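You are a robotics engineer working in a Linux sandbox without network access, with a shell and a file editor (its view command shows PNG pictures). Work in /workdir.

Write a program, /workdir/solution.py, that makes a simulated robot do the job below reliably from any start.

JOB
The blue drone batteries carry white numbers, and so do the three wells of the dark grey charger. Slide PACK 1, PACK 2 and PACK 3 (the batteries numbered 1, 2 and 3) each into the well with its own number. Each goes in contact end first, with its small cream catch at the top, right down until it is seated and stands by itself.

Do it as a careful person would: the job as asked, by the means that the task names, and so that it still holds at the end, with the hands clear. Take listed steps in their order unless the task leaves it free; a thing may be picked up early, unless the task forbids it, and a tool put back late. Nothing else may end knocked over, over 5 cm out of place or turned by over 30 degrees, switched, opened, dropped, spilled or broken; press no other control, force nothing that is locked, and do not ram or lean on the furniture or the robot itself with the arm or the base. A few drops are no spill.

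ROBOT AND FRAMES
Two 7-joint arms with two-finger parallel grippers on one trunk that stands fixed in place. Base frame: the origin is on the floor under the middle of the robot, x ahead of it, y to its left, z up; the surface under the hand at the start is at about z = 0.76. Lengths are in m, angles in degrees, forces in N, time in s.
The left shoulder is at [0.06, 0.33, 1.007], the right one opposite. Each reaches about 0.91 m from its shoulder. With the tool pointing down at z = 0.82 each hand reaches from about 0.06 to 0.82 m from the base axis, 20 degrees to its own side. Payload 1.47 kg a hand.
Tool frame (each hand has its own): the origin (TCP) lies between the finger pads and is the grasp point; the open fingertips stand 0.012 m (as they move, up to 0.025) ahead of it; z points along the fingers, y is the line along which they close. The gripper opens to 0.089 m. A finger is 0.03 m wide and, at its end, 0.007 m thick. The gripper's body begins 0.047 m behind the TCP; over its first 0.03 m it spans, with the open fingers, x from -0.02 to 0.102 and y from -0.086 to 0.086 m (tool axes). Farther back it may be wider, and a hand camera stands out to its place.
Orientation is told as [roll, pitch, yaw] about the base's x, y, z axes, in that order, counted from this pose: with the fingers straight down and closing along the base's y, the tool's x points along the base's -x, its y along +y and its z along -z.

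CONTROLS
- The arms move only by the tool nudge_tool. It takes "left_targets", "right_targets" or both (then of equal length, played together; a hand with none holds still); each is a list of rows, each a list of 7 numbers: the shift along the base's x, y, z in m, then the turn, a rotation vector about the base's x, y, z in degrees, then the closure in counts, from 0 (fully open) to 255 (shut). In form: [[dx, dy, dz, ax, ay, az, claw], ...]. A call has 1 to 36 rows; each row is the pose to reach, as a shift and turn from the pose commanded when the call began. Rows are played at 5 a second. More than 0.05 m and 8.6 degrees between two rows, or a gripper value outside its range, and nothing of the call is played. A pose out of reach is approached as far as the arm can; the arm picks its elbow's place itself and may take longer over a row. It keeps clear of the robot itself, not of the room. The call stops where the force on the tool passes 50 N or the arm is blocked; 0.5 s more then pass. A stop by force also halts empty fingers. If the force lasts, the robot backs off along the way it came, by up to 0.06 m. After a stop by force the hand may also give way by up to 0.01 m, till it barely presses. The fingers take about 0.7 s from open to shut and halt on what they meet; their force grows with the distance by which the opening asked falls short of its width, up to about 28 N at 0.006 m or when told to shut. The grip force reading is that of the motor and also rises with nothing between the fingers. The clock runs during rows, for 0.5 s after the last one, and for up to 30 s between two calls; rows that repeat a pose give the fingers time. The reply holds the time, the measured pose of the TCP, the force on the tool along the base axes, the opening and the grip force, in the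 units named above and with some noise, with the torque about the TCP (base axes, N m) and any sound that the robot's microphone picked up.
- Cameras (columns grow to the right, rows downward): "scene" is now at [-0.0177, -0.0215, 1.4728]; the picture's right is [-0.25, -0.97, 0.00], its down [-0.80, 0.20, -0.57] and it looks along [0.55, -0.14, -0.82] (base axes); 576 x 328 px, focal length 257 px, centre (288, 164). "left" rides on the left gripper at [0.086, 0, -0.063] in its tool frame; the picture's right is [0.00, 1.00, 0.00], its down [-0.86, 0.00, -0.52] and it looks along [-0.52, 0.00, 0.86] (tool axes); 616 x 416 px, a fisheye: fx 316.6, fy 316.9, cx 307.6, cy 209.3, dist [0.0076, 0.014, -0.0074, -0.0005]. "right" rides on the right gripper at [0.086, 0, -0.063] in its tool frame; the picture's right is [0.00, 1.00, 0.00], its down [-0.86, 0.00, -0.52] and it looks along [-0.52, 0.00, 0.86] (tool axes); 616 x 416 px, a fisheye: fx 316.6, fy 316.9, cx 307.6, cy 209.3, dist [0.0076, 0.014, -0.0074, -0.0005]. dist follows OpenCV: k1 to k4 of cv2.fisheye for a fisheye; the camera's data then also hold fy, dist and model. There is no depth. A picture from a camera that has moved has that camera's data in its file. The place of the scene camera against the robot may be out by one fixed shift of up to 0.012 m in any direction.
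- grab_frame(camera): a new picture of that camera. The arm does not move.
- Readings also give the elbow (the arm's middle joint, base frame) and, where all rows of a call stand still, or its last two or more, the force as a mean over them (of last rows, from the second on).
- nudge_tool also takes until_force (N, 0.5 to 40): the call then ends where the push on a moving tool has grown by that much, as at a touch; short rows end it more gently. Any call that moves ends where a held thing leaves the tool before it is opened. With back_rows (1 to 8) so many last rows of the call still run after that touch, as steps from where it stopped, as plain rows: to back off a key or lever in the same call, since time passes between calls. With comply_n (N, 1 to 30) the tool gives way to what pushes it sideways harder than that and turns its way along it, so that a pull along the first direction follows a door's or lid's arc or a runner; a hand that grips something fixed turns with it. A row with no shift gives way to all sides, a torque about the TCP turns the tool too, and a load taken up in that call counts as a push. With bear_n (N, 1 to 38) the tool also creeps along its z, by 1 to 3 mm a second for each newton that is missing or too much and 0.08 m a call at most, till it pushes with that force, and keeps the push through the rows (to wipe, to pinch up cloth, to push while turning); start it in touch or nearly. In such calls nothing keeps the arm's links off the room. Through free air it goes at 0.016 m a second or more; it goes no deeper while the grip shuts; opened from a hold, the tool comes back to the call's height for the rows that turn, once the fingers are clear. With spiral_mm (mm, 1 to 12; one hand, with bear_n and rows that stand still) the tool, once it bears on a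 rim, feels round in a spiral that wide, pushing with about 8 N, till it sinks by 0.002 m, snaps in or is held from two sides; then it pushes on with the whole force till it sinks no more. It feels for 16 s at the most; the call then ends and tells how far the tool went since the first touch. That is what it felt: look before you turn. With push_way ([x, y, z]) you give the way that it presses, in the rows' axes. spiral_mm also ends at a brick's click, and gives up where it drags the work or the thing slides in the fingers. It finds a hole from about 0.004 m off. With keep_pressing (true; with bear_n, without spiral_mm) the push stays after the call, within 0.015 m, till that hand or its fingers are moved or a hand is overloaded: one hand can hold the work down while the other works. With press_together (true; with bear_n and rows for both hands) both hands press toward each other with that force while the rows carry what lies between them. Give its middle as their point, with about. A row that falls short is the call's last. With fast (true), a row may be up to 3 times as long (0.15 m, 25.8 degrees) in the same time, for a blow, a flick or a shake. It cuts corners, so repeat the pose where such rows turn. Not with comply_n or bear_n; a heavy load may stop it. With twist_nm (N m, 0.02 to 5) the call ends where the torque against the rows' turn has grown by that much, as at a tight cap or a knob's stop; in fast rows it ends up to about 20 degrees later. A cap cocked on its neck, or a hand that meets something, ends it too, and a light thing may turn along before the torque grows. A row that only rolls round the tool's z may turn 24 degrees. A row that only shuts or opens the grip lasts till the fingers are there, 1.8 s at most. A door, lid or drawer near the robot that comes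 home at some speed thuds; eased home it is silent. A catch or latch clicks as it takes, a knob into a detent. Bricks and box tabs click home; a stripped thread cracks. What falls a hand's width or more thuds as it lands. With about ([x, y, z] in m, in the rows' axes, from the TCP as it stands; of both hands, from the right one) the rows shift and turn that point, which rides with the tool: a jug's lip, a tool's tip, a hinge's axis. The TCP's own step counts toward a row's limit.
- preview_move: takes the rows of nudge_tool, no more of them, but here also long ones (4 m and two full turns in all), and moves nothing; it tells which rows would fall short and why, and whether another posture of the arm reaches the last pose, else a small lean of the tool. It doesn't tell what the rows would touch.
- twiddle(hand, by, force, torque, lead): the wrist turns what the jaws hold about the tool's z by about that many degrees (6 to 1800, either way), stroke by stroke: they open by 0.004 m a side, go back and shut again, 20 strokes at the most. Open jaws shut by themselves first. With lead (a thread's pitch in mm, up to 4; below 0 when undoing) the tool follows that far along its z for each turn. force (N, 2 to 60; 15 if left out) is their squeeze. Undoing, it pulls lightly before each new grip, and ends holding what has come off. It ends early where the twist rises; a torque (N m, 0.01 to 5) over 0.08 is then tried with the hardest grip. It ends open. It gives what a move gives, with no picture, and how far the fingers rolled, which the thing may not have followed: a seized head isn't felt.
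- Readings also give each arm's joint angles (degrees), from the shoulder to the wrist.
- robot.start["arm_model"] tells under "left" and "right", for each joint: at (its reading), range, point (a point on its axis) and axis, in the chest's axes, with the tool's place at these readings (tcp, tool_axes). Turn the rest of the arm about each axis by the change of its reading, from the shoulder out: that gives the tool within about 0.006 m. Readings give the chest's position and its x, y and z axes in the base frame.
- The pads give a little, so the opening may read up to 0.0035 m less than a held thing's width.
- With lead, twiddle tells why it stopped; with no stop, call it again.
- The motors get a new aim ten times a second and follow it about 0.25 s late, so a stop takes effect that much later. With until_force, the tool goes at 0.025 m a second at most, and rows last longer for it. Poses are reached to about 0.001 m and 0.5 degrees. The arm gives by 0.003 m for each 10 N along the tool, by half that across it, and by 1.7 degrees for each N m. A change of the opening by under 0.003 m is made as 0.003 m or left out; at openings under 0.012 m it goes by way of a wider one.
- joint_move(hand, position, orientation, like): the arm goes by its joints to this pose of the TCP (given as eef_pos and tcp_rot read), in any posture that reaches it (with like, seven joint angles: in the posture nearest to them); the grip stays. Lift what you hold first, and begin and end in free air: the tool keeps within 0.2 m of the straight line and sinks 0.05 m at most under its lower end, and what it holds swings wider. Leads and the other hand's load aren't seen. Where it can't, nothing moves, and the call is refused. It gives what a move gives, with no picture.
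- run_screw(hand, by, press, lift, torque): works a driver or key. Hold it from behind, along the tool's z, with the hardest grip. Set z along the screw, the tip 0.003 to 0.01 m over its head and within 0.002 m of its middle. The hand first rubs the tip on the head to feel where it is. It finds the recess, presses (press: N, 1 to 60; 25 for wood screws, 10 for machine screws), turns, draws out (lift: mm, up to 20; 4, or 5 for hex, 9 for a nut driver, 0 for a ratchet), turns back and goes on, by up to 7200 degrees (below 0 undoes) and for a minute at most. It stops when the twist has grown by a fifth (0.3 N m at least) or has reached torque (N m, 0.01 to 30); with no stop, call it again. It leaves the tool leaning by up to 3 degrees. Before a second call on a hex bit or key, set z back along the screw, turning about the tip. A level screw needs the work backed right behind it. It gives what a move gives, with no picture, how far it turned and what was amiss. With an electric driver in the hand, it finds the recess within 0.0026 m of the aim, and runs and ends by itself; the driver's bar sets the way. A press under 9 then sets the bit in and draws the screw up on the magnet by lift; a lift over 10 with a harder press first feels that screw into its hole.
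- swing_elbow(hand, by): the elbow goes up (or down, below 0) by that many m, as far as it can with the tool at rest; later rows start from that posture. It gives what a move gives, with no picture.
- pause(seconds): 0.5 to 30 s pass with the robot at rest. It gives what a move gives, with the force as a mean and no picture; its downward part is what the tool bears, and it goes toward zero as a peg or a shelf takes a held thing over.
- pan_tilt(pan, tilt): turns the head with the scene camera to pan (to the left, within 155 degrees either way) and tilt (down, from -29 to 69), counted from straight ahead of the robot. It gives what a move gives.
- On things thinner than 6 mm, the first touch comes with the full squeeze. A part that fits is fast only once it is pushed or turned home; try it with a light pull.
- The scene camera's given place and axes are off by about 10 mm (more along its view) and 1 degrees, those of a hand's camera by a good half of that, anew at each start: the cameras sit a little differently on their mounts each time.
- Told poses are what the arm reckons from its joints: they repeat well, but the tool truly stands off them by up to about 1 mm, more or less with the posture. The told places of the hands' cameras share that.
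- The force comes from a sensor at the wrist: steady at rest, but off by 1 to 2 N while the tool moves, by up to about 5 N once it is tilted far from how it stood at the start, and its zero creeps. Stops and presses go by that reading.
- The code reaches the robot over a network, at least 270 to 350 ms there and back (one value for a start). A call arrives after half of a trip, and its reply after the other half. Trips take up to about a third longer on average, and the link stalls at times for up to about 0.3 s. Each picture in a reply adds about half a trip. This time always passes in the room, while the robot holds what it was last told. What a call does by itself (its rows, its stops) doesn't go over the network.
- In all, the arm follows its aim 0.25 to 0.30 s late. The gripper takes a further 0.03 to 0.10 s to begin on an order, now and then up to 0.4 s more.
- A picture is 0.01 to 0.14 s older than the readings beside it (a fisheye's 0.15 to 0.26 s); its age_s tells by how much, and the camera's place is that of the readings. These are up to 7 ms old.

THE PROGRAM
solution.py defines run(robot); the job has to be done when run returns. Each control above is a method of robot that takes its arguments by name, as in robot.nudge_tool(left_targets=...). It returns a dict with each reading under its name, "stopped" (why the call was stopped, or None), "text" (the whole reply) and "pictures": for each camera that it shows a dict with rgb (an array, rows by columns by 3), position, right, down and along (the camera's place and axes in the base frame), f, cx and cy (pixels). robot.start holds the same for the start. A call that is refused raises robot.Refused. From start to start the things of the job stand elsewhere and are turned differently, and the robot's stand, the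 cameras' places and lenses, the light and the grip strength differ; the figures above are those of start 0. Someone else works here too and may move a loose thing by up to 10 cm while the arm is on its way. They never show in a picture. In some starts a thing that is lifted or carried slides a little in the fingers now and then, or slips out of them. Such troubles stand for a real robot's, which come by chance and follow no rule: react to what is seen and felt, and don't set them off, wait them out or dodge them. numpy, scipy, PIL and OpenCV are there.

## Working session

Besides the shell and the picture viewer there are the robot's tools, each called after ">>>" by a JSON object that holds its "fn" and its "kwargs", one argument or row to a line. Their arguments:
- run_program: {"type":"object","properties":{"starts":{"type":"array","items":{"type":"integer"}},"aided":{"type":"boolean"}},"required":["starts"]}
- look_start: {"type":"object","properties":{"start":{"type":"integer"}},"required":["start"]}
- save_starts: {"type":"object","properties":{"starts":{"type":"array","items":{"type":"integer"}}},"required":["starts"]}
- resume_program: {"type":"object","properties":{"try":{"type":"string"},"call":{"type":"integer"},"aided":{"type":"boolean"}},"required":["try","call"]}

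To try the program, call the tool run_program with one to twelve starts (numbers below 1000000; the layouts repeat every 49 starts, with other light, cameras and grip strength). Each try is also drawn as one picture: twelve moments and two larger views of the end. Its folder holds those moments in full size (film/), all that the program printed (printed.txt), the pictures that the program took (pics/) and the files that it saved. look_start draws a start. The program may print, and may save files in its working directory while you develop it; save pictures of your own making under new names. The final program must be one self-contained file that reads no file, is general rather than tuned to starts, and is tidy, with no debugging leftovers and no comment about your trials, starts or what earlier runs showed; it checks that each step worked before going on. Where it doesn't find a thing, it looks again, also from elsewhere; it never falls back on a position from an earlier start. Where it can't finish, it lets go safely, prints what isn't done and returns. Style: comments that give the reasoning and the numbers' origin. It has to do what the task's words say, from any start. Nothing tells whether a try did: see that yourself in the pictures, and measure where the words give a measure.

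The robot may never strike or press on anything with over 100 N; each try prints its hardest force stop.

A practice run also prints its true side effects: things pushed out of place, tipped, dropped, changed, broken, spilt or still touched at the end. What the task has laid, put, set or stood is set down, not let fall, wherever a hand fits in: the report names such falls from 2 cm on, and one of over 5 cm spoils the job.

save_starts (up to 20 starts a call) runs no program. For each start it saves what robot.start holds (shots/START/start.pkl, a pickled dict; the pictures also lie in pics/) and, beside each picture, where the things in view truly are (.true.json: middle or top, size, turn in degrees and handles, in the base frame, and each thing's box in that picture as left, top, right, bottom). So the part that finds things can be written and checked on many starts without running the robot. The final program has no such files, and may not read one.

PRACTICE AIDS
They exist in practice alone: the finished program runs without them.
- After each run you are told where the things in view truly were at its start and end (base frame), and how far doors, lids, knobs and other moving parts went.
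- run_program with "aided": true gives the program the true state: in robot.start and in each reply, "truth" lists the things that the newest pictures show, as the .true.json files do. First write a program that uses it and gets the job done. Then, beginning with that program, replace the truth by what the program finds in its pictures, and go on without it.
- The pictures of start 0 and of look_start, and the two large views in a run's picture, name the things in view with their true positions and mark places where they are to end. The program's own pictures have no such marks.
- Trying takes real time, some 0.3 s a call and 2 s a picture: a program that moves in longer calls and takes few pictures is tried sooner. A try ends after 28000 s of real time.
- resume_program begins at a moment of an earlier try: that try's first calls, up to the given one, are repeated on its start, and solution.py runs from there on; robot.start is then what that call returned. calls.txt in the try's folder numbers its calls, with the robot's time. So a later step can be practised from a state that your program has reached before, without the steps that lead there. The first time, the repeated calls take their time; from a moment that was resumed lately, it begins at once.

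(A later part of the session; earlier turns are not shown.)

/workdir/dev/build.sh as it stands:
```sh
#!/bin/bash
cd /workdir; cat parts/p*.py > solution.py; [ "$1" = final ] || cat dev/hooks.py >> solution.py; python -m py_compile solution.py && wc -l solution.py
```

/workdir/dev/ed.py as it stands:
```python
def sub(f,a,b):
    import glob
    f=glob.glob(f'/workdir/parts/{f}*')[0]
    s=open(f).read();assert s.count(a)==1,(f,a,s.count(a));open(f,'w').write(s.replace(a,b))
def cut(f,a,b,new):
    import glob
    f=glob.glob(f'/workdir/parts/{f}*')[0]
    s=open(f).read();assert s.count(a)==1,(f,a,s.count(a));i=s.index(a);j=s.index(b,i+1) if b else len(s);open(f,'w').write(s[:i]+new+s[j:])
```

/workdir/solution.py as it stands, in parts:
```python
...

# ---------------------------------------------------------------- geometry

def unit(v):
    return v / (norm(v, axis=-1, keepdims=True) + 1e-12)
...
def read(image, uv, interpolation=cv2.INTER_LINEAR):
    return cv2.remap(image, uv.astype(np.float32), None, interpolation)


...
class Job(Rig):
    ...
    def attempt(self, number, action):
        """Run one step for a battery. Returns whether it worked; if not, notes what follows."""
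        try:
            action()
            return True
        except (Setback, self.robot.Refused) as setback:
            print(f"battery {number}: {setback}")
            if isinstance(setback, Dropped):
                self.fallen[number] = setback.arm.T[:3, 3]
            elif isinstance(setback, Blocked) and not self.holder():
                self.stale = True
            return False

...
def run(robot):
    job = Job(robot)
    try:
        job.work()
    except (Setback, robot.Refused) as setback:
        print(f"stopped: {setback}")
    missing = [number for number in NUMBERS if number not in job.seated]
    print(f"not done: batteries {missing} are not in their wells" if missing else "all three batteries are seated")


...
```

>>> {"fn": "run_program", "kwargs": {
  "starts": [98,99,101,105,108,109,115,119,129,132,136,144],
  "aided": true
}}

```text
start 98: the program ran to its end; ended at 439 s after 254 calls; force stops 0; side effects: none; picture: runs/019_start98/film.png
truly, at the start (base frame, m): drone battery middle [0.696, 0.089, 0.769], turned 135.0 degrees; right charger well top [0.54, 0.122, 0.77], turned 90.0 degrees; drone battery middle [0.424, -0.456, 0.769], turned 178.0 degrees; middle charger well top [0.54, 0.07, 0.77], turned 90.0 degrees; drone battery middle [0.646, -0.264, 0.769], turned 2.0 degrees; left charger well top [0.54, 0.018, 0.77], turned 90.0 degrees; spray bottle trigger middle [0.446, 0.184, 0.985], turned to -0.0 degrees (shut 0.0, open 20.0); spray bottle middle [0.44, 0.22, 0.895], turned 100.0 degrees; pencil middle [0.477, 0.314, 0.849], turned 151.0 degrees; battery charger plug middle [0.427, 0.06, 0.818], turned 90.0 degrees; marker pen middle [0.447, 0.313, 0.831], turned -163.0 degrees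; pen middle [0.425, 0.316, 0.835], turned 28.0 degrees; STORE button middle [0.597, 0.13, 0.784], slid to -0.0 (shut 0.0, open 0.002); battery charger cord middle [0.471, 0.106, 0.766]; pen middle [0.474, 0.345, 0.835], turned -151.0 degrees; CHARGE button middle [0.597, 0.092, 0.784], slid to -0.0 (shut 0.0, open 0.002)
truly, at the end (base frame, m): drone battery middle [0.54, 0.122, 0.807], turned 170.0 degrees; right charger well top [0.54, 0.122, 0.77], turned 90.0 degrees; drone battery middle [0.54, 0.07, 0.807], turned 30.0 degrees; middle charger well top [0.54, 0.07, 0.77], turned 90.0 degrees; drone battery middle [0.54, 0.018, 0.807], turned 30.0 degrees; left charger well top [0.54, 0.018, 0.77], turned 90.0 degrees; pencil middle [0.422, 0.346, 0.849], turned -30.0 degrees; filter case middle [0.467, -0.527, 0.776], turned -159.0 degrees; pen middle [0.45, 0.358, 0.835], turned -89.0 degrees; white paper slip middle [0.421, -0.528, 0.762], its own corners [[0.431, -0.565, 0.761], [0.428, -0.491, 0.763], [0.41, -0.492, 0.763], [0.413, -0.565, 0.761]], 100% lying open; filter case lid middle [0.437, -0.532, 0.764], turned -92.0 degrees; front right drone motor middle [0.555, -0.498, 0.808], turned to 0.0 degrees (shut 0.0, open 360.0); black usb lead middle [0.464, -0.667, 0.762]; pen middle [0.474, 0.345, 0.835], turned -151.0 degrees; small screwdriver middle [0.51, -0.594, 0.764], turned -156.0 degrees; front right drone arm middle [0.563, -0.492, 0.795], turned to 90.0 degrees (shut 0.0, open 90.0)
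truly, parts that move: spray bottle trigger turns from 0 (shut) to 20 (open) degrees: -0 at the start, -0 to -0 on the way, -0 at the end; STORE button slides from 0 (shut) to 2 (open) mm: -0 at the start, -0 to -0 on the way, -0 at the end; CHARGE button slides from 0 (shut) to 2 (open) mm: -0 at the start, -0 to -0 on the way, -0 at the end; plain right-hand rear propeller turns from 0 (shut) to 360 (open) degrees: 0 at the start, 0 to 0 on the way, 0 at the end; plain right-hand rear propeller turns from 0 (shut) to 360 (open) degrees: 0 at the start, 0 to 0 on the way, 0 at the end; rear right drone motor turns from 0 (shut) to 360 (open) degrees: 0 at the start, 0 to 0 on the way, 0 at the end; plain right-hand rear propeller turns from 0 (shut) to 360 (open) degrees: 0 at the start, 0 to 0 on the way, 0 at the end; TEST button slides from 0 (shut) to 2 (open) mm: -0 at the start, -0 to -0 on the way, -0 at the end
battery 1: battery 1 no longer lies as it did
all three batteries are seated

start 99: the program ran to its end; ended at 403 s after 217 calls; force stops 0; side effects: none; picture: runs/019_start99/film.png
truly, at the start (base frame, m): drone battery middle [0.436, -0.084, 0.769], turned -83.0 degrees; right charger well top [0.81, -0.322, 0.77], turned -90.0 degrees; drone battery middle [0.926, 0.256, 0.769], turned -2.0 degrees; middle charger well top [0.81, -0.27, 0.77], turned -90.0 degrees; drone battery middle [0.848, 0.258, 0.769], turned -6.0 degrees; left charger well top [0.81, -0.218, 0.77], turned -90.0 degrees; lid middle [0.534, 0.095, 0.866], turned -90.0 degrees; battery catch middle [0.44, -0.116, 0.778], slid to -0.0 (shut 0.0, open 0.002); drone battery middle [0.53, -0.26, 0.769], turned -96.0 degrees; TEST button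 middle [0.583, -0.145, 0.782], slid to -0.0 (shut 0.0, open 0.002); propeller tub middle [0.534, 0.095, 0.814], turned -90.0 degrees; battery tester middle [0.62, -0.134, 0.779], turned -98.0 degrees; mug middle [0.64, -0.022, 0.807], turned 0.0 degrees; plain right-hand front propeller middle [0.653, 0.234, 0.816], turned to -0.0 degrees (shut 0.0, open 360.0); plain right-hand front propeller middle [0.657, 0.234, 0.814], turned to -0.0 degrees (shut 0.0, open 360.0); front left drone motor middle [0.643, 0.25, 0.808], turned to -0.0 degrees (shut 0.0, open 360.0)
truly, at the end (base frame, m): drone battery middle [0.811, -0.322, 0.807], turned -10.0 degrees; right charger well top [0.81, -0.322, 0.77], turned -90.0 degrees; drone battery middle [0.811, -0.269, 0.807], turned -152.0 degrees; middle charger well top [0.81, -0.27, 0.77], turned -90.0 degrees; drone battery middle [0.811, -0.217, 0.807], turned -152.0 degrees; left charger well top [0.81, -0.218, 0.77], turned -90.0 degrees; kitchen scale tare button middle [0.509, -0.535, 0.779], slid to -0.0 (shut 0.0, open 0.002); drone remote middle [0.575, 0.631, 0.775], turned -83.0 degrees; usb stick middle [0.382, 0.804, 0.768], turned 6.0 degrees
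truly, parts that move: battery catch slides from 0 (shut) to 2 (open) mm: -0 at the start, -0 to -0 on the way, -0 at the end; TEST button slides from 0 (shut) to 2 (open) mm: -0 at the start, -0 to -0 on the way, -0 at the end; plain right-hand front propeller turns from 0 (shut) to 360 (open) degrees: -0 at the start, -0 to -0 on the way, -0 at the end; plain right-hand front propeller turns from 0 (shut) to 360 (open) degrees: -0 at the start, -0 to -0 on the way, -0 at the end; front left drone motor turns from 0 (shut) to 360 (open) degrees: -0 at the start, -0 to -0 on the way, -0 at the end; kitchen scale tare button slides from 0 (shut) to 2 (open) mm: -0 at the start, -0 to -0 on the way, -0 at the end; CHARGE button slides from 0 (shut) to 2 (open) mm: -0 at the start, -0 to -0 on the way, -0 at the end; plain right-hand front propeller turns from 0 (shut) to 360 (open) degrees: -0 at the start, -0 to -0 on the way, -0 at the end
all three batteries are seated

start 101: the program ran to its end; ended at 368 s after 203 calls; force stops 0; side effects: none; picture: runs/019_start101/film.png
truly, at the start (base frame, m): drone battery middle [0.361, -0.239, 0.769], turned 91.0 degrees; right charger well top [0.81, -0.322, 0.77], turned -90.0 degrees; drone battery middle [0.926, 0.256, 0.769], turned -2.0 degrees; middle charger well top [0.81, -0.27, 0.77], turned -90.0 degrees; drone battery middle [0.703, 0.371, 0.769], turned -119.0 degrees; left charger well top [0.81, -0.218, 0.77], turned -90.0 degrees; lid middle [0.534, 0.095, 0.866], turned -90.0 degrees; propeller tub middle [0.534, 0.095, 0.814], turned -90.0 degrees; battery catch middle [0.361, -0.207, 0.778], slid to -0.0 (shut 0.0, open 0.002); plain right-hand front propeller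 middle [0.653, 0.234, 0.816], turned to -0.0 degrees (shut 0.0, open 360.0); front left drone motor middle [0.643, 0.25, 0.808], turned to -0.0 degrees (shut 0.0, open 360.0); plain right-hand front propeller middle [0.657, 0.234, 0.814], turned to -0.0 degrees (shut 0.0, open 360.0); drone battery middle [0.53, -0.26, 0.769], turned -96.0 degrees; front left drone arm middle [0.654, 0.25, 0.795], turned to 90.0 degrees (shut 0.0, open 90.0); rear left drone motor middle [0.681, 0.132, 0.794], turned to -0.0 degrees (shut 0.0, open 360.0); TEST button middle [0.583, -0.145, 0.782], slid to -0.0 (shut 0.0, open 0.002)
truly, at the end (base frame, m): drone battery middle [0.81, -0.323, 0.807], turned -11.0 degrees; right charger well top [0.81, -0.322, 0.77], turned -90.0 degrees; drone battery middle [0.81, -0.269, 0.807], turned -152.0 degrees; middle charger well top [0.81, -0.27, 0.77], turned -90.0 degrees; drone battery middle [0.811, -0.217, 0.807], turned -151.0 degrees; left charger well top [0.81, -0.218, 0.77], turned -90.0 degrees; kitchen scale tare button middle [0.509, -0.535, 0.779], slid to -0.0 (shut 0.0, open 0.002); throttle stick middle [0.581, 0.69, 0.81], turned to -0.0 degrees (shut 0.0, open 25.0); drone remote middle [0.575, 0.631, 0.775], turned -83.0 degrees
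truly, parts that move: battery catch slides from 0 (shut) to 2 (open) mm: -0 at the start, -0 to -0 on the way, -0 at the end; plain right-hand front propeller turns from 0 (shut) to 360 (open) degrees: -0 at the start, -0 to -0 on the way, -0 at the end; front left drone motor turns from 0 (shut) to 360 (open) degrees: -0 at the start, -0 to -0 on the way, -0 at the end; plain right-hand front propeller turns from 0 (shut) to 360 (open) degrees: -0 at the start, -0 to -0 on the way, -0 at the end; front left drone arm turns from 0 (shut) to 90 (open) degrees: 90 at the start, 90 to 90 on the way, 90 at the end; rear left drone motor turns from 0 (shut) to 360 (open) degrees: -0 at the start, -0 to -0 on the way, -0 at the end; TEST button slides from 0 (shut) to 2 (open) mm: -0 at the start, -0 to -0 on the way, -0 at the end; dotted left-hand rear propeller turns from 0 (shut) to 360 (open) degrees: -0 at the start, -0 to -0 on the way, -0 at the end
battery 2: the fingers did not get round battery 2
all three batteries are seated

start 105: the program ran to its end; ended at 418 s after 218 calls; force stops 0; side effects: none; picture: runs/019_start105/film.png
truly, at the start (base frame, m): drone battery middle [0.901, -0.24, 0.769], turned -147.0 degrees; right charger well top [0.59, 0.022, 0.77], turned 90.0 degrees; drone battery middle [0.474, -0.556, 0.769], turned 178.0 degrees; middle charger well top [0.59, -0.03, 0.77], turned 90.0 degrees; drone battery middle [0.766, -0.579, 0.769], turned 151.0 degrees; left charger well top [0.59, -0.082, 0.77], turned 90.0 degrees; spray bottle trigger middle [0.496, 0.084, 0.985], turned to -0.0 degrees (shut 0.0, open 20.0); spray bottle middle [0.49, 0.12, 0.895], turned 100.0 degrees; battery catch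 middle [0.442, -0.555, 0.778], slid to -0.0 (shut 0.0, open 0.002); white plastic sleeve middle [0.466, -0.482, 0.765], turned -135.0 degrees; plain right-hand green-tipped propeller middle [0.477, -0.462, 0.762], turned 54.0 degrees; plain right-hand green-tipped propeller middle [0.493, -0.453, 0.764], turned 43.0 degrees; plain right-hand rear propeller middle [0.577, -0.463, 0.802], turned to -0.0 degrees (shut 0.0, open 360.0); rear right drone motor middle [0.568, -0.48, 0.794], turned to -0.0 degrees (shut 0.0, open 360.0); plain right-hand rear propeller middle [0.577, -0.464, 0.8], turned to 0.0 degrees (shut 0.0, open 360.0); dotted left-hand green-tipped propeller middle [0.503, -0.449, 0.761], turned -139.0 degrees
truly, at the end (base frame, m): drone battery middle [0.591, 0.022, 0.807], turned 170.0 degrees; right charger well top [0.59, 0.022, 0.77], turned 90.0 degrees; drone battery middle [0.591, -0.031, 0.807], turned 29.0 degrees; middle charger well top [0.59, -0.03, 0.77], turned 90.0 degrees; drone battery middle [0.591, -0.082, 0.807], turned 29.0 degrees; left charger well top [0.59, -0.082, 0.77], turned 90.0 degrees; white paper slip middle [0.471, -0.624, 0.762], its own corners [[0.481, -0.661, 0.761], [0.478, -0.587, 0.763], [0.461, -0.588, 0.763], [0.463, -0.662, 0.761]], 100% lying open; filter case middle [0.517, -0.624, 0.776], turned -159.0 degrees; filter case lid middle [0.487, -0.628, 0.764], turned -92.0 degrees; lens filter middle [0.553, -0.628, 0.783], turned -159.0 degrees; white plastic sleeve middle [0.466, -0.482, 0.765], turned -135.0 degrees; front right drone motor middle [0.605, -0.598, 0.808], turned to -0.0 degrees (shut 0.0, open 360.0); plain right-hand green-tipped propeller middle [0.477, -0.462, 0.762], turned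 54.0 degrees; plain right-hand rear propeller middle [0.577, -0.463, 0.802], turned to 0.0 degrees (shut 0.0, open 360.0); plain right-hand rear propeller middle [0.577, -0.464, 0.8], turned to -0.0 degrees (shut 0.0, open 360.0); plain right-hand green-tipped propeller middle [0.493, -0.453, 0.764], turned 43.0 degrees
truly, parts that move: spray bottle trigger turns from 0 (shut) to 20 (open) degrees: -0 at the start, -0 to -0 on the way, -0 at the end; battery catch slides from 0 (shut) to 2 (open) mm: -0 at the start, -0 to -0 on the way, -0 at the end; plain right-hand rear propeller turns from 0 (shut) to 360 (open) degrees: -0 at the start, -0 to -0 on the way, 0 at the end; rear right drone motor turns from 0 (shut) to 360 (open) degrees: -0 at the start, -0 to -0 on the way, -0 at the end; plain right-hand rear propeller turns from 0 (shut) to 360 (open) degrees: 0 at the start, 0 to 0 on the way, -0 at the end; plain right-hand rear propeller turns from 0 (shut) to 360 (open) degrees: -0 at the start, -0 to -0 on the way, 0 at the end; rear right drone arm turns from 0 (shut) to 52 (open) degrees: 52 at the start, 52 to 52 on the way, 52 at the end; CHARGE button slides from 0 (shut) to 2 (open) mm: -0 at the start, -0 to -0 on the way, -0 at the end
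all three batteries are seated

start 108: the program ran to its end; ended at 425 s after 233 calls; force stops 0; side effects: none; picture: runs/019_start108/film.png
truly, at the start (base frame, m): drone battery middle [0.886, 0.325, 0.769], turned -169.0 degrees; right charger well top [0.543, 0.079, 0.77], turned 135.0 degrees; drone battery middle [0.87, -0.412, 0.769], turned -137.0 degrees; middle charger well top [0.58, 0.042, 0.77], turned 135.0 degrees; drone battery middle [0.782, -0.164, 0.769], turned 45.0 degrees; left charger well top [0.617, 0.006, 0.77], turned 135.0 degrees; spray bottle trigger middle [0.433, 0.057, 0.985], turned to -0.0 degrees (shut 0.0, open 20.0); battery charger plug middle [0.507, -0.045, 0.818], turned 135.0 degrees; spray bottle middle [0.403, 0.078, 0.895], turned 145.0 degrees; battery charger cord middle [0.506, 0.019, 0.766]; black phone middle [0.672, -0.233, 0.764], turned -132.0 degrees; kitchen scale tare button middle [0.605, 0.443, 0.779], slid to -0.0 (shut 0.0, open 0.002); pen middle [0.324, 0.135, 0.835], turned 73.0 degrees; battery charger middle [0.6, 0.063, 0.779], turned 135.0 degrees; marker pen middle [0.343, 0.149, 0.831], turned -118.0 degrees; pencil middle [0.363, 0.17, 0.849], turned -164.0 degrees
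truly, at the end (base frame, m): drone battery middle [0.542, 0.079, 0.807], turned -145.0 degrees; right charger well top [0.543, 0.079, 0.77], turned 135.0 degrees; drone battery middle [0.581, 0.042, 0.807], turned 74.0 degrees; middle charger well top [0.58, 0.042, 0.77], turned 135.0 degrees; drone battery middle [0.617, 0.006, 0.807], turned 75.0 degrees; left charger well top [0.617, 0.006, 0.77], turned 135.0 degrees
truly, parts that move: spray bottle trigger turns from 0 (shut) to 20 (open) degrees: -0 at the start, -0 to -0 on the way, -0 at the end; kitchen scale tare button slides from 0 (shut) to 2 (open) mm: -0 at the start, -0 to -0 on the way, -0 at the end; CHARGE button slides from 0 (shut) to 2 (open) mm: -0 at the start, -0 to -0 on the way, -0 at the end; STORE button slides from 0 (shut) to 2 (open) mm: -0 at the start, -0 to -0 on the way, -0 at the end; TEST button slides from 0 (shut) to 2 (open) mm: -0 at the start, -0 to -0 on the way, -0 at the end; plain right-hand rear propeller turns from 0 (shut) to 360 (open) degrees: 0 at the start, 0 to 0 on the way, 0 at the end; plain right-hand rear propeller turns from 0 (shut) to 360 (open) degrees: 0 at the start, 0 to 0 on the way, 0 at the end; battery catch slides from 0 (shut) to 2 (open) mm: -0 at the start, -0 to -0 on the way, -0 at the end
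battery 1: the battery left the right hand
battery 2: battery 2 no longer lies as it did
all three batteries are seated

start 109: the program ran to its end; ended at 462 s after 247 calls; force stops 0; side effects: none; picture: runs/019_start109/film.png
truly, at the start (base frame, m): drone battery middle [0.745, 0.409, 0.769], turned 113.0 degrees; right charger well top [0.543, 0.079, 0.77], turned 135.0 degrees; drone battery middle [0.87, -0.412, 0.769], turned -137.0 degrees; middle charger well top [0.58, 0.042, 0.77], turned 135.0 degrees; drone battery middle [0.835, -0.151, 0.769], turned 124.0 degrees; left charger well top [0.617, 0.006, 0.77], turned 135.0 degrees; spray bottle trigger middle [0.433, 0.057, 0.985], turned to -0.0 degrees (shut 0.0, open 20.0); spray bottle middle [0.403, 0.078, 0.895], turned 145.0 degrees; pencil middle [0.363, 0.17, 0.849], turned -164.0 degrees; pen middle [0.339, 0.19, 0.835], turned -106.0 degrees; marker pen middle [0.343, 0.149, 0.831], turned -118.0 degrees; pen middle [0.324, 0.135, 0.835], turned 73.0 degrees; pencil middle [0.301, 0.154, 0.849], turned 15.0 degrees; pen middle [0.313, 0.183, 0.835], turned -44.0 degrees; pen pot middle [0.332, 0.162, 0.809], turned 135.0 degrees; sponge middle [0.435, 0.223, 0.776]
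truly, at the end (base frame, m): drone battery middle [0.544, 0.079, 0.807], turned -145.0 degrees; right charger well top [0.543, 0.079, 0.77], turned 135.0 degrees; drone battery middle [0.581, 0.042, 0.807], turned 76.0 degrees; middle charger well top [0.58, 0.042, 0.77], turned 135.0 degrees; drone battery middle [0.616, 0.006, 0.807], turned 76.0 degrees; left charger well top [0.617, 0.006, 0.77], turned 135.0 degrees
truly, parts that move: spray bottle trigger turns from 0 (shut) to 20 (open) degrees: -0 at the start, -0 to -0 on the way, -0 at the end; CHARGE button slides from 0 (shut) to 2 (open) mm: -0 at the start, -0 to -0 on the way, -0 at the end; STORE button slides from 0 (shut) to 2 (open) mm: -0 at the start, -0 to -0 on the way, -0 at the end; TEST button slides from 0 (shut) to 2 (open) mm: -0 at the start, -0 to -0 on the way, -0 at the end; kitchen scale tare button slides from 0 (shut) to 2 (open) mm: -0 at the start, -0 to -0 on the way, -0 at the end; plain right-hand rear propeller turns from 0 (shut) to 360 (open) degrees: 0 at the start, 0 to 0 on the way, 0 at the end; plain right-hand rear propeller turns from 0 (shut) to 360 (open) degrees: 0 at the start, 0 to 0 on the way, 0 at the end; rear right drone motor turns from 0 (shut) to 360 (open) degrees: 0 at the start, 0 to 0 on the way, 0 at the end
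all three batteries are seated

start 115: the program ran to its end; ended at 357 s after 196 calls; force stops 0; side effects: none; picture: runs/019_start115/film.png
truly, at the start (base frame, m): drone battery middle [0.449, -0.172, 0.769], turned 157.0 degrees; right charger well top [0.81, -0.322, 0.77], turned -90.0 degrees; drone battery middle [0.926, 0.256, 0.769], turned -2.0 degrees; middle charger well top [0.81, -0.27, 0.77], turned -90.0 degrees; drone battery middle [0.681, 0.355, 0.769], turned -89.0 degrees; left charger well top [0.81, -0.218, 0.77], turned -90.0 degrees; lid middle [0.534, 0.095, 0.866], turned -90.0 degrees; propeller tub middle [0.534, 0.095, 0.814], turned -90.0 degrees; battery catch middle [0.419, -0.159, 0.778], slid to -0.0 (shut 0.0, open 0.002); plain right-hand front propeller middle [0.653, 0.234, 0.816], turned to -0.0 degrees (shut 0.0, open 360.0); plain right-hand front propeller middle [0.657, 0.234, 0.814], turned to -0.0 degrees (shut 0.0, open 360.0); front left drone motor middle [0.643, 0.25, 0.808], turned to -0.0 degrees (shut 0.0, open 360.0); drone battery middle [0.53, -0.26, 0.769], turned -96.0 degrees; mug middle [0.64, -0.022, 0.807], turned 0.0 degrees; rear left drone motor middle [0.681, 0.132, 0.794], turned to -0.0 degrees (shut 0.0, open 360.0); front left drone arm middle [0.654, 0.25, 0.795], turned to 90.0 degrees (shut 0.0, open 90.0)
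truly, at the end (base frame, m): drone battery middle [0.811, -0.322, 0.807], turned -10.0 degrees; right charger well top [0.81, -0.322, 0.77], turned -90.0 degrees; drone battery middle [0.811, -0.27, 0.807], turned -152.0 degrees; middle charger well top [0.81, -0.27, 0.77], turned -90.0 degrees; drone battery middle [0.81, -0.217, 0.807], turned -151.0 degrees; left charger well top [0.81, -0.218, 0.77], turned -90.0 degrees; kitchen scale tare button middle [0.509, -0.535, 0.779], slid to -0.0 (shut 0.0, open 0.002); drone remote middle [0.575, 0.631, 0.775], turned -83.0 degrees; usb stick middle [0.382, 0.804, 0.768], turned 6.0 degrees
truly, parts that move: battery catch slides from 0 (shut) to 2 (open) mm: -0 at the start, -0 to -0 on the way, -0 at the end; plain right-hand front propeller turns from 0 (shut) to 360 (open) degrees: -0 at the start, -0 to -0 on the way, -0 at the end; plain right-hand front propeller turns from 0 (shut) to 360 (open) degrees: -0 at the start, -0 to -0 on the way, -0 at the end; front left drone motor turns from 0 (shut) to 360 (open) degrees: -0 at the start, -0 to -0 on the way, -0 at the end; rear left drone motor turns from 0 (shut) to 360 (open) degrees: -0 at the start, -0 to -0 on the way, -0 at the end; front left drone arm turns from 0 (shut) to 90 (open) degrees: 90 at the start, 90 to 90 on the way, 90 at the end; TEST button slides from 0 (shut) to 2 (open) mm: -0 at the start, -0 to -0 on the way, -0 at the end; dotted left-hand rear propeller turns from 0 (shut) to 360 (open) degrees: -0 at the start, -0 to -0 on the way, -0 at the end
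all three batteries are seated

start 119: the program ran to its end; ended at 563 s after 301 calls; force stops 0; side effects: none; picture: runs/019_start119/film.png
truly, at the start (base frame, m): drone battery middle [0.833, 0.338, 0.769], turned -139.0 degrees; right charger well top [0.543, 0.079, 0.77], turned 135.0 degrees; drone battery middle [0.87, -0.412, 0.769], turned -137.0 degrees; middle charger well top [0.58, 0.042, 0.77], turned 135.0 degrees; drone battery middle [0.846, -0.168, 0.769], turned -110.0 degrees; left charger well top [0.617, 0.006, 0.77], turned 135.0 degrees; spray bottle trigger middle [0.433, 0.057, 0.985], turned to -0.0 degrees (shut 0.0, open 20.0); battery charger plug middle [0.507, -0.045, 0.818], turned 135.0 degrees; spray bottle middle [0.403, 0.078, 0.895], turned 145.0 degrees; battery charger cord middle [0.506, 0.019, 0.766]; pen middle [0.324, 0.135, 0.835], turned 73.0 degrees; black phone middle [0.672, -0.233, 0.764], turned -132.0 degrees; battery charger middle [0.6, 0.063, 0.779], turned 135.0 degrees; marker pen middle [0.343, 0.149, 0.831], turned -118.0 degrees; pencil middle [0.363, 0.17, 0.849], turned -164.0 degrees; pencil middle [0.301, 0.154, 0.849], turned 15.0 degrees
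truly, at the end (base frame, m): drone battery middle [0.543, 0.079, 0.807], turned -145.0 degrees; right charger well top [0.543, 0.079, 0.77], turned 135.0 degrees; drone battery middle [0.58, 0.042, 0.807], turned 74.0 degrees; middle charger well top [0.58, 0.042, 0.77], turned 135.0 degrees; drone battery middle [0.617, 0.006, 0.807], turned 76.0 degrees; left charger well top [0.617, 0.006, 0.77], turned 135.0 degrees
truly, parts that move: spray bottle trigger turns from 0 (shut) to 20 (open) degrees: -0 at the start, -0 to -0 on the way, -0 at the end; kitchen scale tare button slides from 0 (shut) to 2 (open) mm: -0 at the start, -0 to -0 on the way, -0 at the end; CHARGE button slides from 0 (shut) to 2 (open) mm: -0 at the start, -0 to -0 on the way, -0 at the end; STORE button slides from 0 (shut) to 2 (open) mm: -0 at the start, -0 to -0 on the way, -0 at the end; TEST button slides from 0 (shut) to 2 (open) mm: -0 at the start, -0 to -0 on the way, -0 at the end; plain right-hand rear propeller turns from 0 (shut) to 360 (open) degrees: 0 at the start, 0 to 0 on the way, 0 at the end; plain right-hand rear propeller turns from 0 (shut) to 360 (open) degrees: 0 at the start, 0 to 0 on the way, 0 at the end; rear right drone motor turns from 0 (shut) to 360 (open) degrees: 0 at the start, 0 to 0 on the way, 0 at the end
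battery 1: the battery left the left hand
battery 2: the battery left the right hand
battery 2: the battery left the left hand
battery 3: the battery left the left hand
all three batteries are seated

start 129: the program ran to its end; ended at 525 s after 291 calls; force stops 0; side effects: none; picture: runs/019_start129/film.png
truly, at the start (base frame, m): drone battery middle [0.824, 0.384, 0.769], turned -83.0 degrees; right charger well top [0.543, 0.15, 0.77], turned 135.0 degrees; drone battery middle [0.87, -0.341, 0.769], turned -137.0 degrees; middle charger well top [0.58, 0.113, 0.77], turned 135.0 degrees; drone battery middle [0.926, -0.287, 0.769], turned -141.0 degrees; left charger well top [0.617, 0.076, 0.77], turned 135.0 degrees; spray bottle trigger middle [0.433, 0.127, 0.985], turned to -0.0 degrees (shut 0.0, open 20.0); battery charger plug middle [0.507, 0.026, 0.818], turned 135.0 degrees; kitchen scale tare button middle [0.605, 0.513, 0.779], slid to -0.0 (shut 0.0, open 0.002); spray bottle middle [0.403, 0.148, 0.895], turned 145.0 degrees; black phone middle [0.672, -0.163, 0.764], turned -132.0 degrees; pen middle [0.339, 0.261, 0.835], turned -106.0 degrees; kitchen scale middle [0.583, 0.414, 0.769], turned 135.0 degrees; battery charger cord middle [0.506, 0.09, 0.766]; pen middle [0.313, 0.253, 0.835], turned -44.0 degrees; pencil middle [0.363, 0.241, 0.849], turned -164.0 degrees
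truly, at the end (base frame, m): drone battery middle [0.543, 0.15, 0.807], turned -145.0 degrees; right charger well top [0.543, 0.15, 0.77], turned 135.0 degrees; drone battery middle [0.581, 0.113, 0.807], turned 73.0 degrees; middle charger well top [0.58, 0.113, 0.77], turned 135.0 degrees; drone battery middle [0.618, 0.076, 0.807], turned 75.0 degrees; left charger well top [0.617, 0.076, 0.77], turned 135.0 degrees
truly, parts that move: spray bottle trigger turns from 0 (shut) to 20 (open) degrees: -0 at the start, -0 to -0 on the way, -0 at the end; kitchen scale tare button slides from 0 (shut) to 2 (open) mm: -0 at the start, -0 to -0 on the way, -0 at the end; CHARGE button slides from 0 (shut) to 2 (open) mm: -0 at the start, -0 to -0 on the way, -0 at the end; STORE button slides from 0 (shut) to 2 (open) mm: -0 at the start, -0 to -0 on the way, -0 at the end; TEST button slides from 0 (shut) to 2 (open) mm: -0 at the start, -0 to -0 on the way, -0 at the end; plain right-hand rear propeller turns from 0 (shut) to 360 (open) degrees: 0 at the start, 0 to 0 on the way, 0 at the end; plain right-hand rear propeller turns from 0 (shut) to 360 (open) degrees: 0 at the start, 0 to 1.3 on the way, 1.3 at the end; battery catch slides from 0 (shut) to 2 (open) mm: -0 at the start, -0 to -0 on the way, -0 at the end
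battery 2: the fingers did not get round battery 2
all three batteries are seated

start 132: the program ran to its end; ended at 501 s after 277 calls; force stops 0; side effects: none; picture: runs/019_start132/film.png
truly, at the start (base frame, m): drone battery middle [0.84, 0.412, 0.769], turned -107.0 degrees; right charger well top [0.543, 0.15, 0.77], turned 135.0 degrees; drone battery middle [0.87, -0.341, 0.769], turned -137.0 degrees; middle charger well top [0.58, 0.113, 0.77], turned 135.0 degrees; drone battery middle [0.926, -0.287, 0.769], turned -141.0 degrees; left charger well top [0.617, 0.076, 0.77], turned 135.0 degrees; black phone middle [0.672, -0.163, 0.764], turned -132.0 degrees; plain right-hand purple-tipped propeller middle [0.755, -0.222, 0.762], turned 87.0 degrees; plain right-hand purple-tipped propeller middle [0.762, -0.223, 0.763], turned 92.0 degrees; printed propeller packet middle [0.765, -0.218, 0.765], turned -98.0 degrees; dotted left-hand purple-tipped propeller middle [0.77, -0.226, 0.762], turned -92.0 degrees; battery charger plug middle [0.507, 0.026, 0.818], turned 135.0 degrees; kitchen scale tare button middle [0.605, 0.513, 0.779], slid to -0.0 (shut 0.0, open 0.002); dotted left-hand green-tipped propeller middle [0.801, -0.201, 0.761], turned 81.0 degrees; plain right-hand green-tipped propeller middle [0.805, -0.273, 0.762], turned 99.0 degrees; plain right-hand green-tipped propeller middle [0.811, -0.255, 0.764], turned 88.0 degrees
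truly, at the end (base frame, m): drone battery middle [0.544, 0.149, 0.807], turned -145.0 degrees; right charger well top [0.543, 0.15, 0.77], turned 135.0 degrees; drone battery middle [0.58, 0.112, 0.807], turned 75.0 degrees; middle charger well top [0.58, 0.113, 0.77], turned 135.0 degrees; drone battery middle [0.618, 0.076, 0.807], turned 75.0 degrees; left charger well top [0.617, 0.076, 0.77], turned 135.0 degrees
truly, parts that move: kitchen scale tare button slides from 0 (shut) to 2 (open) mm: -0 at the start, -0 to -0 on the way, -0 at the end; spray bottle trigger turns from 0 (shut) to 20 (open) degrees: -0 at the start, -0 to -0 on the way, -0 at the end; CHARGE button slides from 0 (shut) to 2 (open) mm: -0 at the start, -0 to -0 on the way, -0 at the end; STORE button slides from 0 (shut) to 2 (open) mm: -0 at the start, -0 to -0 on the way, -0 at the end; TEST button slides from 0 (shut) to 2 (open) mm: -0 at the start, -0 to -0 on the way, -0 at the end; plain right-hand rear propeller turns from 0 (shut) to 360 (open) degrees: 0 at the start, 0 to 0 on the way, 0 at the end; plain right-hand rear propeller turns from 0 (shut) to 360 (open) degrees: 0 at the start, 0 to 0 on the way, 0 at the end; rear right drone motor turns from 0 (shut) to 360 (open) degrees: 0 at the start, 0 to 0 on the way, 0 at the end
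all three batteries are seated

start 136: the program ran to its end; ended at 334 s after 188 calls; force stops 0; side effects: none; picture: runs/019_start136/film.png
truly, at the start (base frame, m): drone battery middle [0.826, -0.054, 0.769], turned 116.0 degrees; right charger well top [0.39, 0.022, 0.77], turned 90.0 degrees; drone battery middle [0.274, -0.556, 0.769], turned 178.0 degrees; middle charger well top [0.39, -0.03, 0.77], turned 90.0 degrees; drone battery middle [0.473, -0.758, 0.769], turned -51.0 degrees; left charger well top [0.39, -0.082, 0.77], turned 90.0 degrees; plain right-hand rear propeller middle [0.377, -0.464, 0.802], turned to 0.0 degrees (shut 0.0, open 360.0); plain right-hand rear propeller middle [0.377, -0.464, 0.8], turned to 0.0 degrees (shut 0.0, open 360.0); rear right drone arm middle [0.391, -0.486, 0.786], turned to 52.0 degrees (shut 0.0, open 52.0); pen middle [0.324, 0.245, 0.835], turned -151.0 degrees; pen middle [0.301, 0.258, 0.835], turned -89.0 degrees; front right drone motor middle [0.405, -0.598, 0.808], turned to 0.0 degrees (shut 0.0, open 360.0); pencil middle [0.327, 0.214, 0.849], turned 151.0 degrees; drone battery flap middle [0.447, -0.47, 0.779], turned to -0.0 degrees (shut 0.0, open 115.0); dotted left-hand rear propeller middle [0.502, -0.424, 0.802], turned to -0.0 degrees (shut 0.0, open 360.0); front right drone arm middle [0.413, -0.593, 0.795], turned to 90.0 degrees (shut 0.0, open 90.0)
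truly, at the end (base frame, m): drone battery middle [0.39, 0.022, 0.807], turned 169.0 degrees; right charger well top [0.39, 0.022, 0.77], turned 90.0 degrees; drone battery middle [0.391, -0.031, 0.807], turned 28.0 degrees; middle charger well top [0.39, -0.03, 0.77], turned 90.0 degrees; drone battery middle [0.389, -0.083, 0.807], turned 29.0 degrees; left charger well top [0.39, -0.082, 0.77], turned 90.0 degrees; front right drone motor middle [0.405, -0.598, 0.808], turned to 0.0 degrees (shut 0.0, open 360.0); front right drone arm middle [0.413, -0.593, 0.795], turned to 90.0 degrees (shut 0.0, open 90.0); lens filter middle [0.341, -0.6, 0.782], turned -159.0 degrees; plain right-hand rear propeller middle [0.377, -0.464, 0.802], turned to 0.0 degrees (shut 0.0, open 360.0); plain right-hand rear propeller middle [0.377, -0.464, 0.8], turned to 0.0 degrees (shut 0.0, open 360.0); lens filter middle [0.326, -0.64, 0.78], turned -159.0 degrees; rear right drone arm middle [0.391, -0.486, 0.786], turned to 52.0 degrees (shut 0.0, open 52.0); green drone middle [0.466, -0.529, 0.782], turned -72.0 degrees; filter case middle [0.317, -0.626, 0.776], turned -159.0 degrees; plain right-hand front propeller middle [0.543, -0.534, 0.814], turned to -0.0 degrees (shut 0.0, open 360.0)
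truly, parts that move: plain right-hand rear propeller turns from 0 (shut) to 360 (open) degrees: 0 at the start, 0 to 0 on the way, 0 at the end; plain right-hand rear propeller turns from 0 (shut) to 360 (open) degrees: 0 at the start, 0 to 0 on the way, 0 at the end; rear right drone arm turns from 0 (shut) to 52 (open) degrees: 52 at the start, 52 to 52 on the way, 52 at the end; front right drone motor turns from 0 (shut) to 360 (open) degrees: 0 at the start, 0 to 0 on the way, 0 at the end; drone battery flap turns from 0 (shut) to 115 (open) degrees: -0 at the start, -0 to -0 on the way, -0 at the end; dotted left-hand rear propeller turns from 0 (shut) to 360 (open) degrees: -0 at the start, -0 to -0 on the way, -0 at the end; front right drone arm turns from 0 (shut) to 90 (open) degrees: 90 at the start, 90 to 90 on the way, 90 at the end; dotted left-hand rear propeller turns from 0 (shut) to 360 (open) degrees: -0 at the start, -0 to -0 on the way, -0 at the end
all three batteries are seated

start 144: the program ran to its end; ended at 354 s after 204 calls; force stops 0; side effects: none; picture: runs/019_start144/film.png
truly, at the start (base frame, m): drone battery middle [0.658, 0.035, 0.769], turned -88.0 degrees; right charger well top [0.54, 0.072, 0.77], turned 90.0 degrees; drone battery middle [0.424, -0.506, 0.769], turned 178.0 degrees; middle charger well top [0.54, 0.02, 0.77], turned 90.0 degrees; drone battery middle [0.696, -0.658, 0.769], turned -132.0 degrees; left charger well top [0.54, -0.032, 0.77], turned 90.0 degrees; spray bottle trigger middle [0.446, 0.134, 0.985], turned to -0.0 degrees (shut 0.0, open 20.0); plain right-hand rear propeller middle [0.527, -0.413, 0.802], turned to 0.0 degrees (shut 0.0, open 360.0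); plain right-hand rear propeller middle [0.527, -0.414, 0.8], turned to 0.0 degrees (shut 0.0, open 360.0); rear right drone motor middle [0.518, -0.43, 0.794], turned to 0.0 degrees (shut 0.0, open 360.0); rear right drone arm middle [0.541, -0.436, 0.786], turned to 52.0 degrees (shut 0.0, open 52.0); plain right-hand green-tipped propeller middle [0.443, -0.403, 0.764], turned 43.0 degrees; dotted left-hand green-tipped propeller middle [0.453, -0.399, 0.761], turned -139.0 degrees; front right drone motor middle [0.555, -0.548, 0.808], turned to 0.0 degrees (shut 0.0, open 360.0); white plastic sleeve middle [0.416, -0.432, 0.765], turned -135.0 degrees; plain right-hand green-tipped propeller middle [0.427, -0.412, 0.762], turned 54.0 degrees
truly, at the end (base frame, m): drone battery middle [0.54, 0.072, 0.807], turned 170.0 degrees; right charger well top [0.54, 0.072, 0.77], turned 90.0 degrees; drone battery middle [0.54, 0.019, 0.807], turned 30.0 degrees; middle charger well top [0.54, 0.02, 0.77], turned 90.0 degrees; drone battery middle [0.54, -0.033, 0.807], turned 31.0 degrees; left charger well top [0.54, -0.032, 0.77], turned 90.0 degrees; filter case middle [0.467, -0.577, 0.776], turned -159.0 degrees; front right drone motor middle [0.555, -0.548, 0.808], turned to 0.0 degrees (shut 0.0, open 360.0); white paper slip middle [0.421, -0.578, 0.762], its own corners [[0.431, -0.615, 0.761], [0.428, -0.541, 0.763], [0.41, -0.542, 0.763], [0.413, -0.615, 0.761]], 100% lying open; filter case lid middle [0.437, -0.582, 0.764], turned -92.0 degrees; front right drone arm middle [0.563, -0.542, 0.795], turned to 90.0 degrees (shut 0.0, open 90.0); small screwdriver middle [0.51, -0.644, 0.764], turned -156.0 degrees; pencil middle [0.422, 0.296, 0.849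], turned -30.0 degrees; black usb lead middle [0.464, -0.717, 0.762]; plain right-hand rear propeller middle [0.527, -0.413, 0.802], turned to 0.0 degrees (shut 0.0, open 360.0); white plastic sleeve middle [0.416, -0.432, 0.765], turned -135.0 degrees
truly, parts that move: spray bottle trigger turns from 0 (shut) to 20 (open) degrees: -0 at the start, -0 to -0 on the way, -0 at the end; plain right-hand rear propeller turns from 0 (shut) to 360 (open) degrees: 0 at the start, 0 to 0 on the way, 0 at the end; plain right-hand rear propeller turns from 0 (shut) to 360 (open) degrees: 0 at the start, 0 to 0 on the way, 0 at the end; rear right drone motor turns from 0 (shut) to 360 (open) degrees: 0 at the start, 0 to 0 on the way, 0 at the end; rear right drone arm turns from 0 (shut) to 52 (open) degrees: 52 at the start, 52 to 52 on the way, 52 at the end; front right drone motor turns from 0 (shut) to 360 (open) degrees: 0 at the start, 0 to 0 on the way, 0 at the end; front right drone arm turns from 0 (shut) to 90 (open) degrees: 90 at the start, 90 to 90 on the way, 90 at the end; drone power button slides from 0 (shut) to 2 (open) mm: -0 at the start, -0 to -0 on the way, -0 at the end
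all three batteries are seated
```

```bash
cd /workdir; for s in 101 129; do grep -B7 -A4 "did not get round" runs/019_start$s/dev.txt | grep -v "packs\|inspected" | cut -c1-200; echo; done; grep -h "REFUSED" runs/019_*/dev.txt | wc -l; grep -h "SETBACK" runs/019_*/dev.txt | cut -c11- | sort | uniq -c
```

```text
[108  184] plan 2 left cost 10.1 fin 6.0 open 43 p[-5.3  0.  21.4] z[ 0.71 -0.   -0.71] x[0.71 0.   0.71] gap 6.2 area 180 takings {'left': [], 'right': [1.9, 2.4]} 0.2 s
[111  191]   pregrasp 0.85 [ 0.8 -0.1  0. ] -0.0
[111  191]   between 0.9 [-4.3 -0.2 83.3]
[113  198]   stop: nudge_tool row 16 (left hand): the force on the tool changed by as much as  [[0.5, 0.3, 1.1], [0.1, -0.5, -0.3]]
[115  199]   between 0.89 [-5.1  0.5 29.3]
[117  203] SETBACK the fingers did not get round battery 2
[125  212] plan 2 left cost 13.1 fin 3.4 open 40 p[-19.4   0.   20.3] z[ 0.79 -0.   -0.61] x[0.61 0.   0.79] gap -0.4 area 176 takings {'left': [], 'right': [1.9, 2.4]} 0.5 s
[128  219]   pregrasp 0.95 [ 0.8 -0.1  0. ] 0.0

[133  230]   stands 1 True 0.73 [-0.9 -0.1  1.2]
[143  246] plan 2 right cost 7.8 fin 1.9 open 43 p[-14.7  -0.   24.1] z[-0.71  0.   -0.71] x[-0.71 -0.    0.71] gap 3.2 area 112 takings {'left': [0.4, 1.2], 'right': [1.3, 1.7]} 0.4 s
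[146  254]   pregrasp 0.97 [-0.3 -0.5 -0. ] 0.1
[146  254]   between 0.86 [-15.6   0.4  85.8]
[149  261]   between 0.8 [-15.    0.9  28. ]
[151  265] SETBACK the fingers did not get round battery 2
[159  275] plan 2 right cost 8.5 fin 6.0 open 49 p[25.2 -0.  18.7] z[-0.87  0.   -0.5 ] x[-0.5  -0.    0.87] gap 3.5 area 192 takings {'left': [0.4, 1.2], 'right': [1.3, 1.8]} 0.6 s
[162  284]   pregrasp 0.96 [-0.  -0.8 -0. ] 0.2

17
      1  SETBACK battery 1 no longer lies as it did
      1  SETBACK battery 2 no longer lies as it did
      3  SETBACK the battery left the left hand
      2  SETBACK the battery left the right hand
      2  SETBACK the fingers did not get round battery 2
```

```bash
cd /workdir; python - <<'E'
exec(open('/workdir/dev/ed.py').read())
sub('p1','''

# ---------------------------------------------------------------- geometry''','''

# Pictures that show nothing of use leave the fits with empty or singular arrays: a setback, too.
SETBACKS = (Setback, ValueError, IndexError, cv2.error)


# ---------------------------------------------------------------- geometry''')
sub('p9','except (Setback, self.robot.Refused) as setback:','except (*SETBACKS, self.robot.Refused) as setback:')
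sub('p9','except (Setback, robot.Refused) as setback:','except (*SETBACKS, robot.Refused) as setback:')
E
dev/build.sh final; python dev/lint.py; grep -n -i "start [0-9]\|trial\|earlier run\|layout\|debug\|pickle\|open(" solution.py; md5sum solution.py; sed -n 1,50p solution.py
```

```text
2064 solution.py
def run
long 0 120
95666dc820812891d008bab599b76aec  solution.py
"""Stand the drone batteries 1, 2 and 3 in the charger wells that carry the same numbers.

A battery lies flat but has to go in upright, held by the sides of its catch end. Where one
hand can get such a grip off the table and reach the well with it, it does all. Otherwise it
passes the battery to the other hand in the air, or first lays it down at a better place.

Before anything is touched the hand cameras photograph the table in stereo pairs. These
calibrate the cameras, show the batteries and the charger, and carve out the free space in
which all moves are planned. Each thing is measured again just before a hand goes for it.

Lengths are in m, forces in N, angles in radians unless named as degrees. A pose is a 4 x 4
matrix, in the base frame unless said otherwise.
"""
import copy
import itertools
from collections import namedtuple

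import cv2
import numpy as np
from numpy.linalg import inv, norm
from scipy import ndimage
from scipy.linalg import block_diag
from scipy.sparse.csgraph import dijkstra
from scipy.spatial.distance import cdist
from scipy.spatial.transform import Rotation

rad, deg = np.radians, np.degrees
X, Y, Z = np.eye(3)
TABLE = 0.76  # height of the table top, from the description of the robot's stand


class Setback(Exception):
    """A step did not work out; the job goes on from what the hands then hold."""


class Blocked(Setback):
    """An arm met something that the map does not hold."""


class Dropped(Setback):
    def __init__(self, arm):
        super().__init__(f"the battery left the {arm.hand} hand")
        self.arm = arm


# Pictures that show nothing of use leave the fits with empty or singular arrays: a setback, too.
SETBACKS = (Setback, ValueError, IndexError, cv2.error)


# ---------------------------------------------------------------- geometry
```

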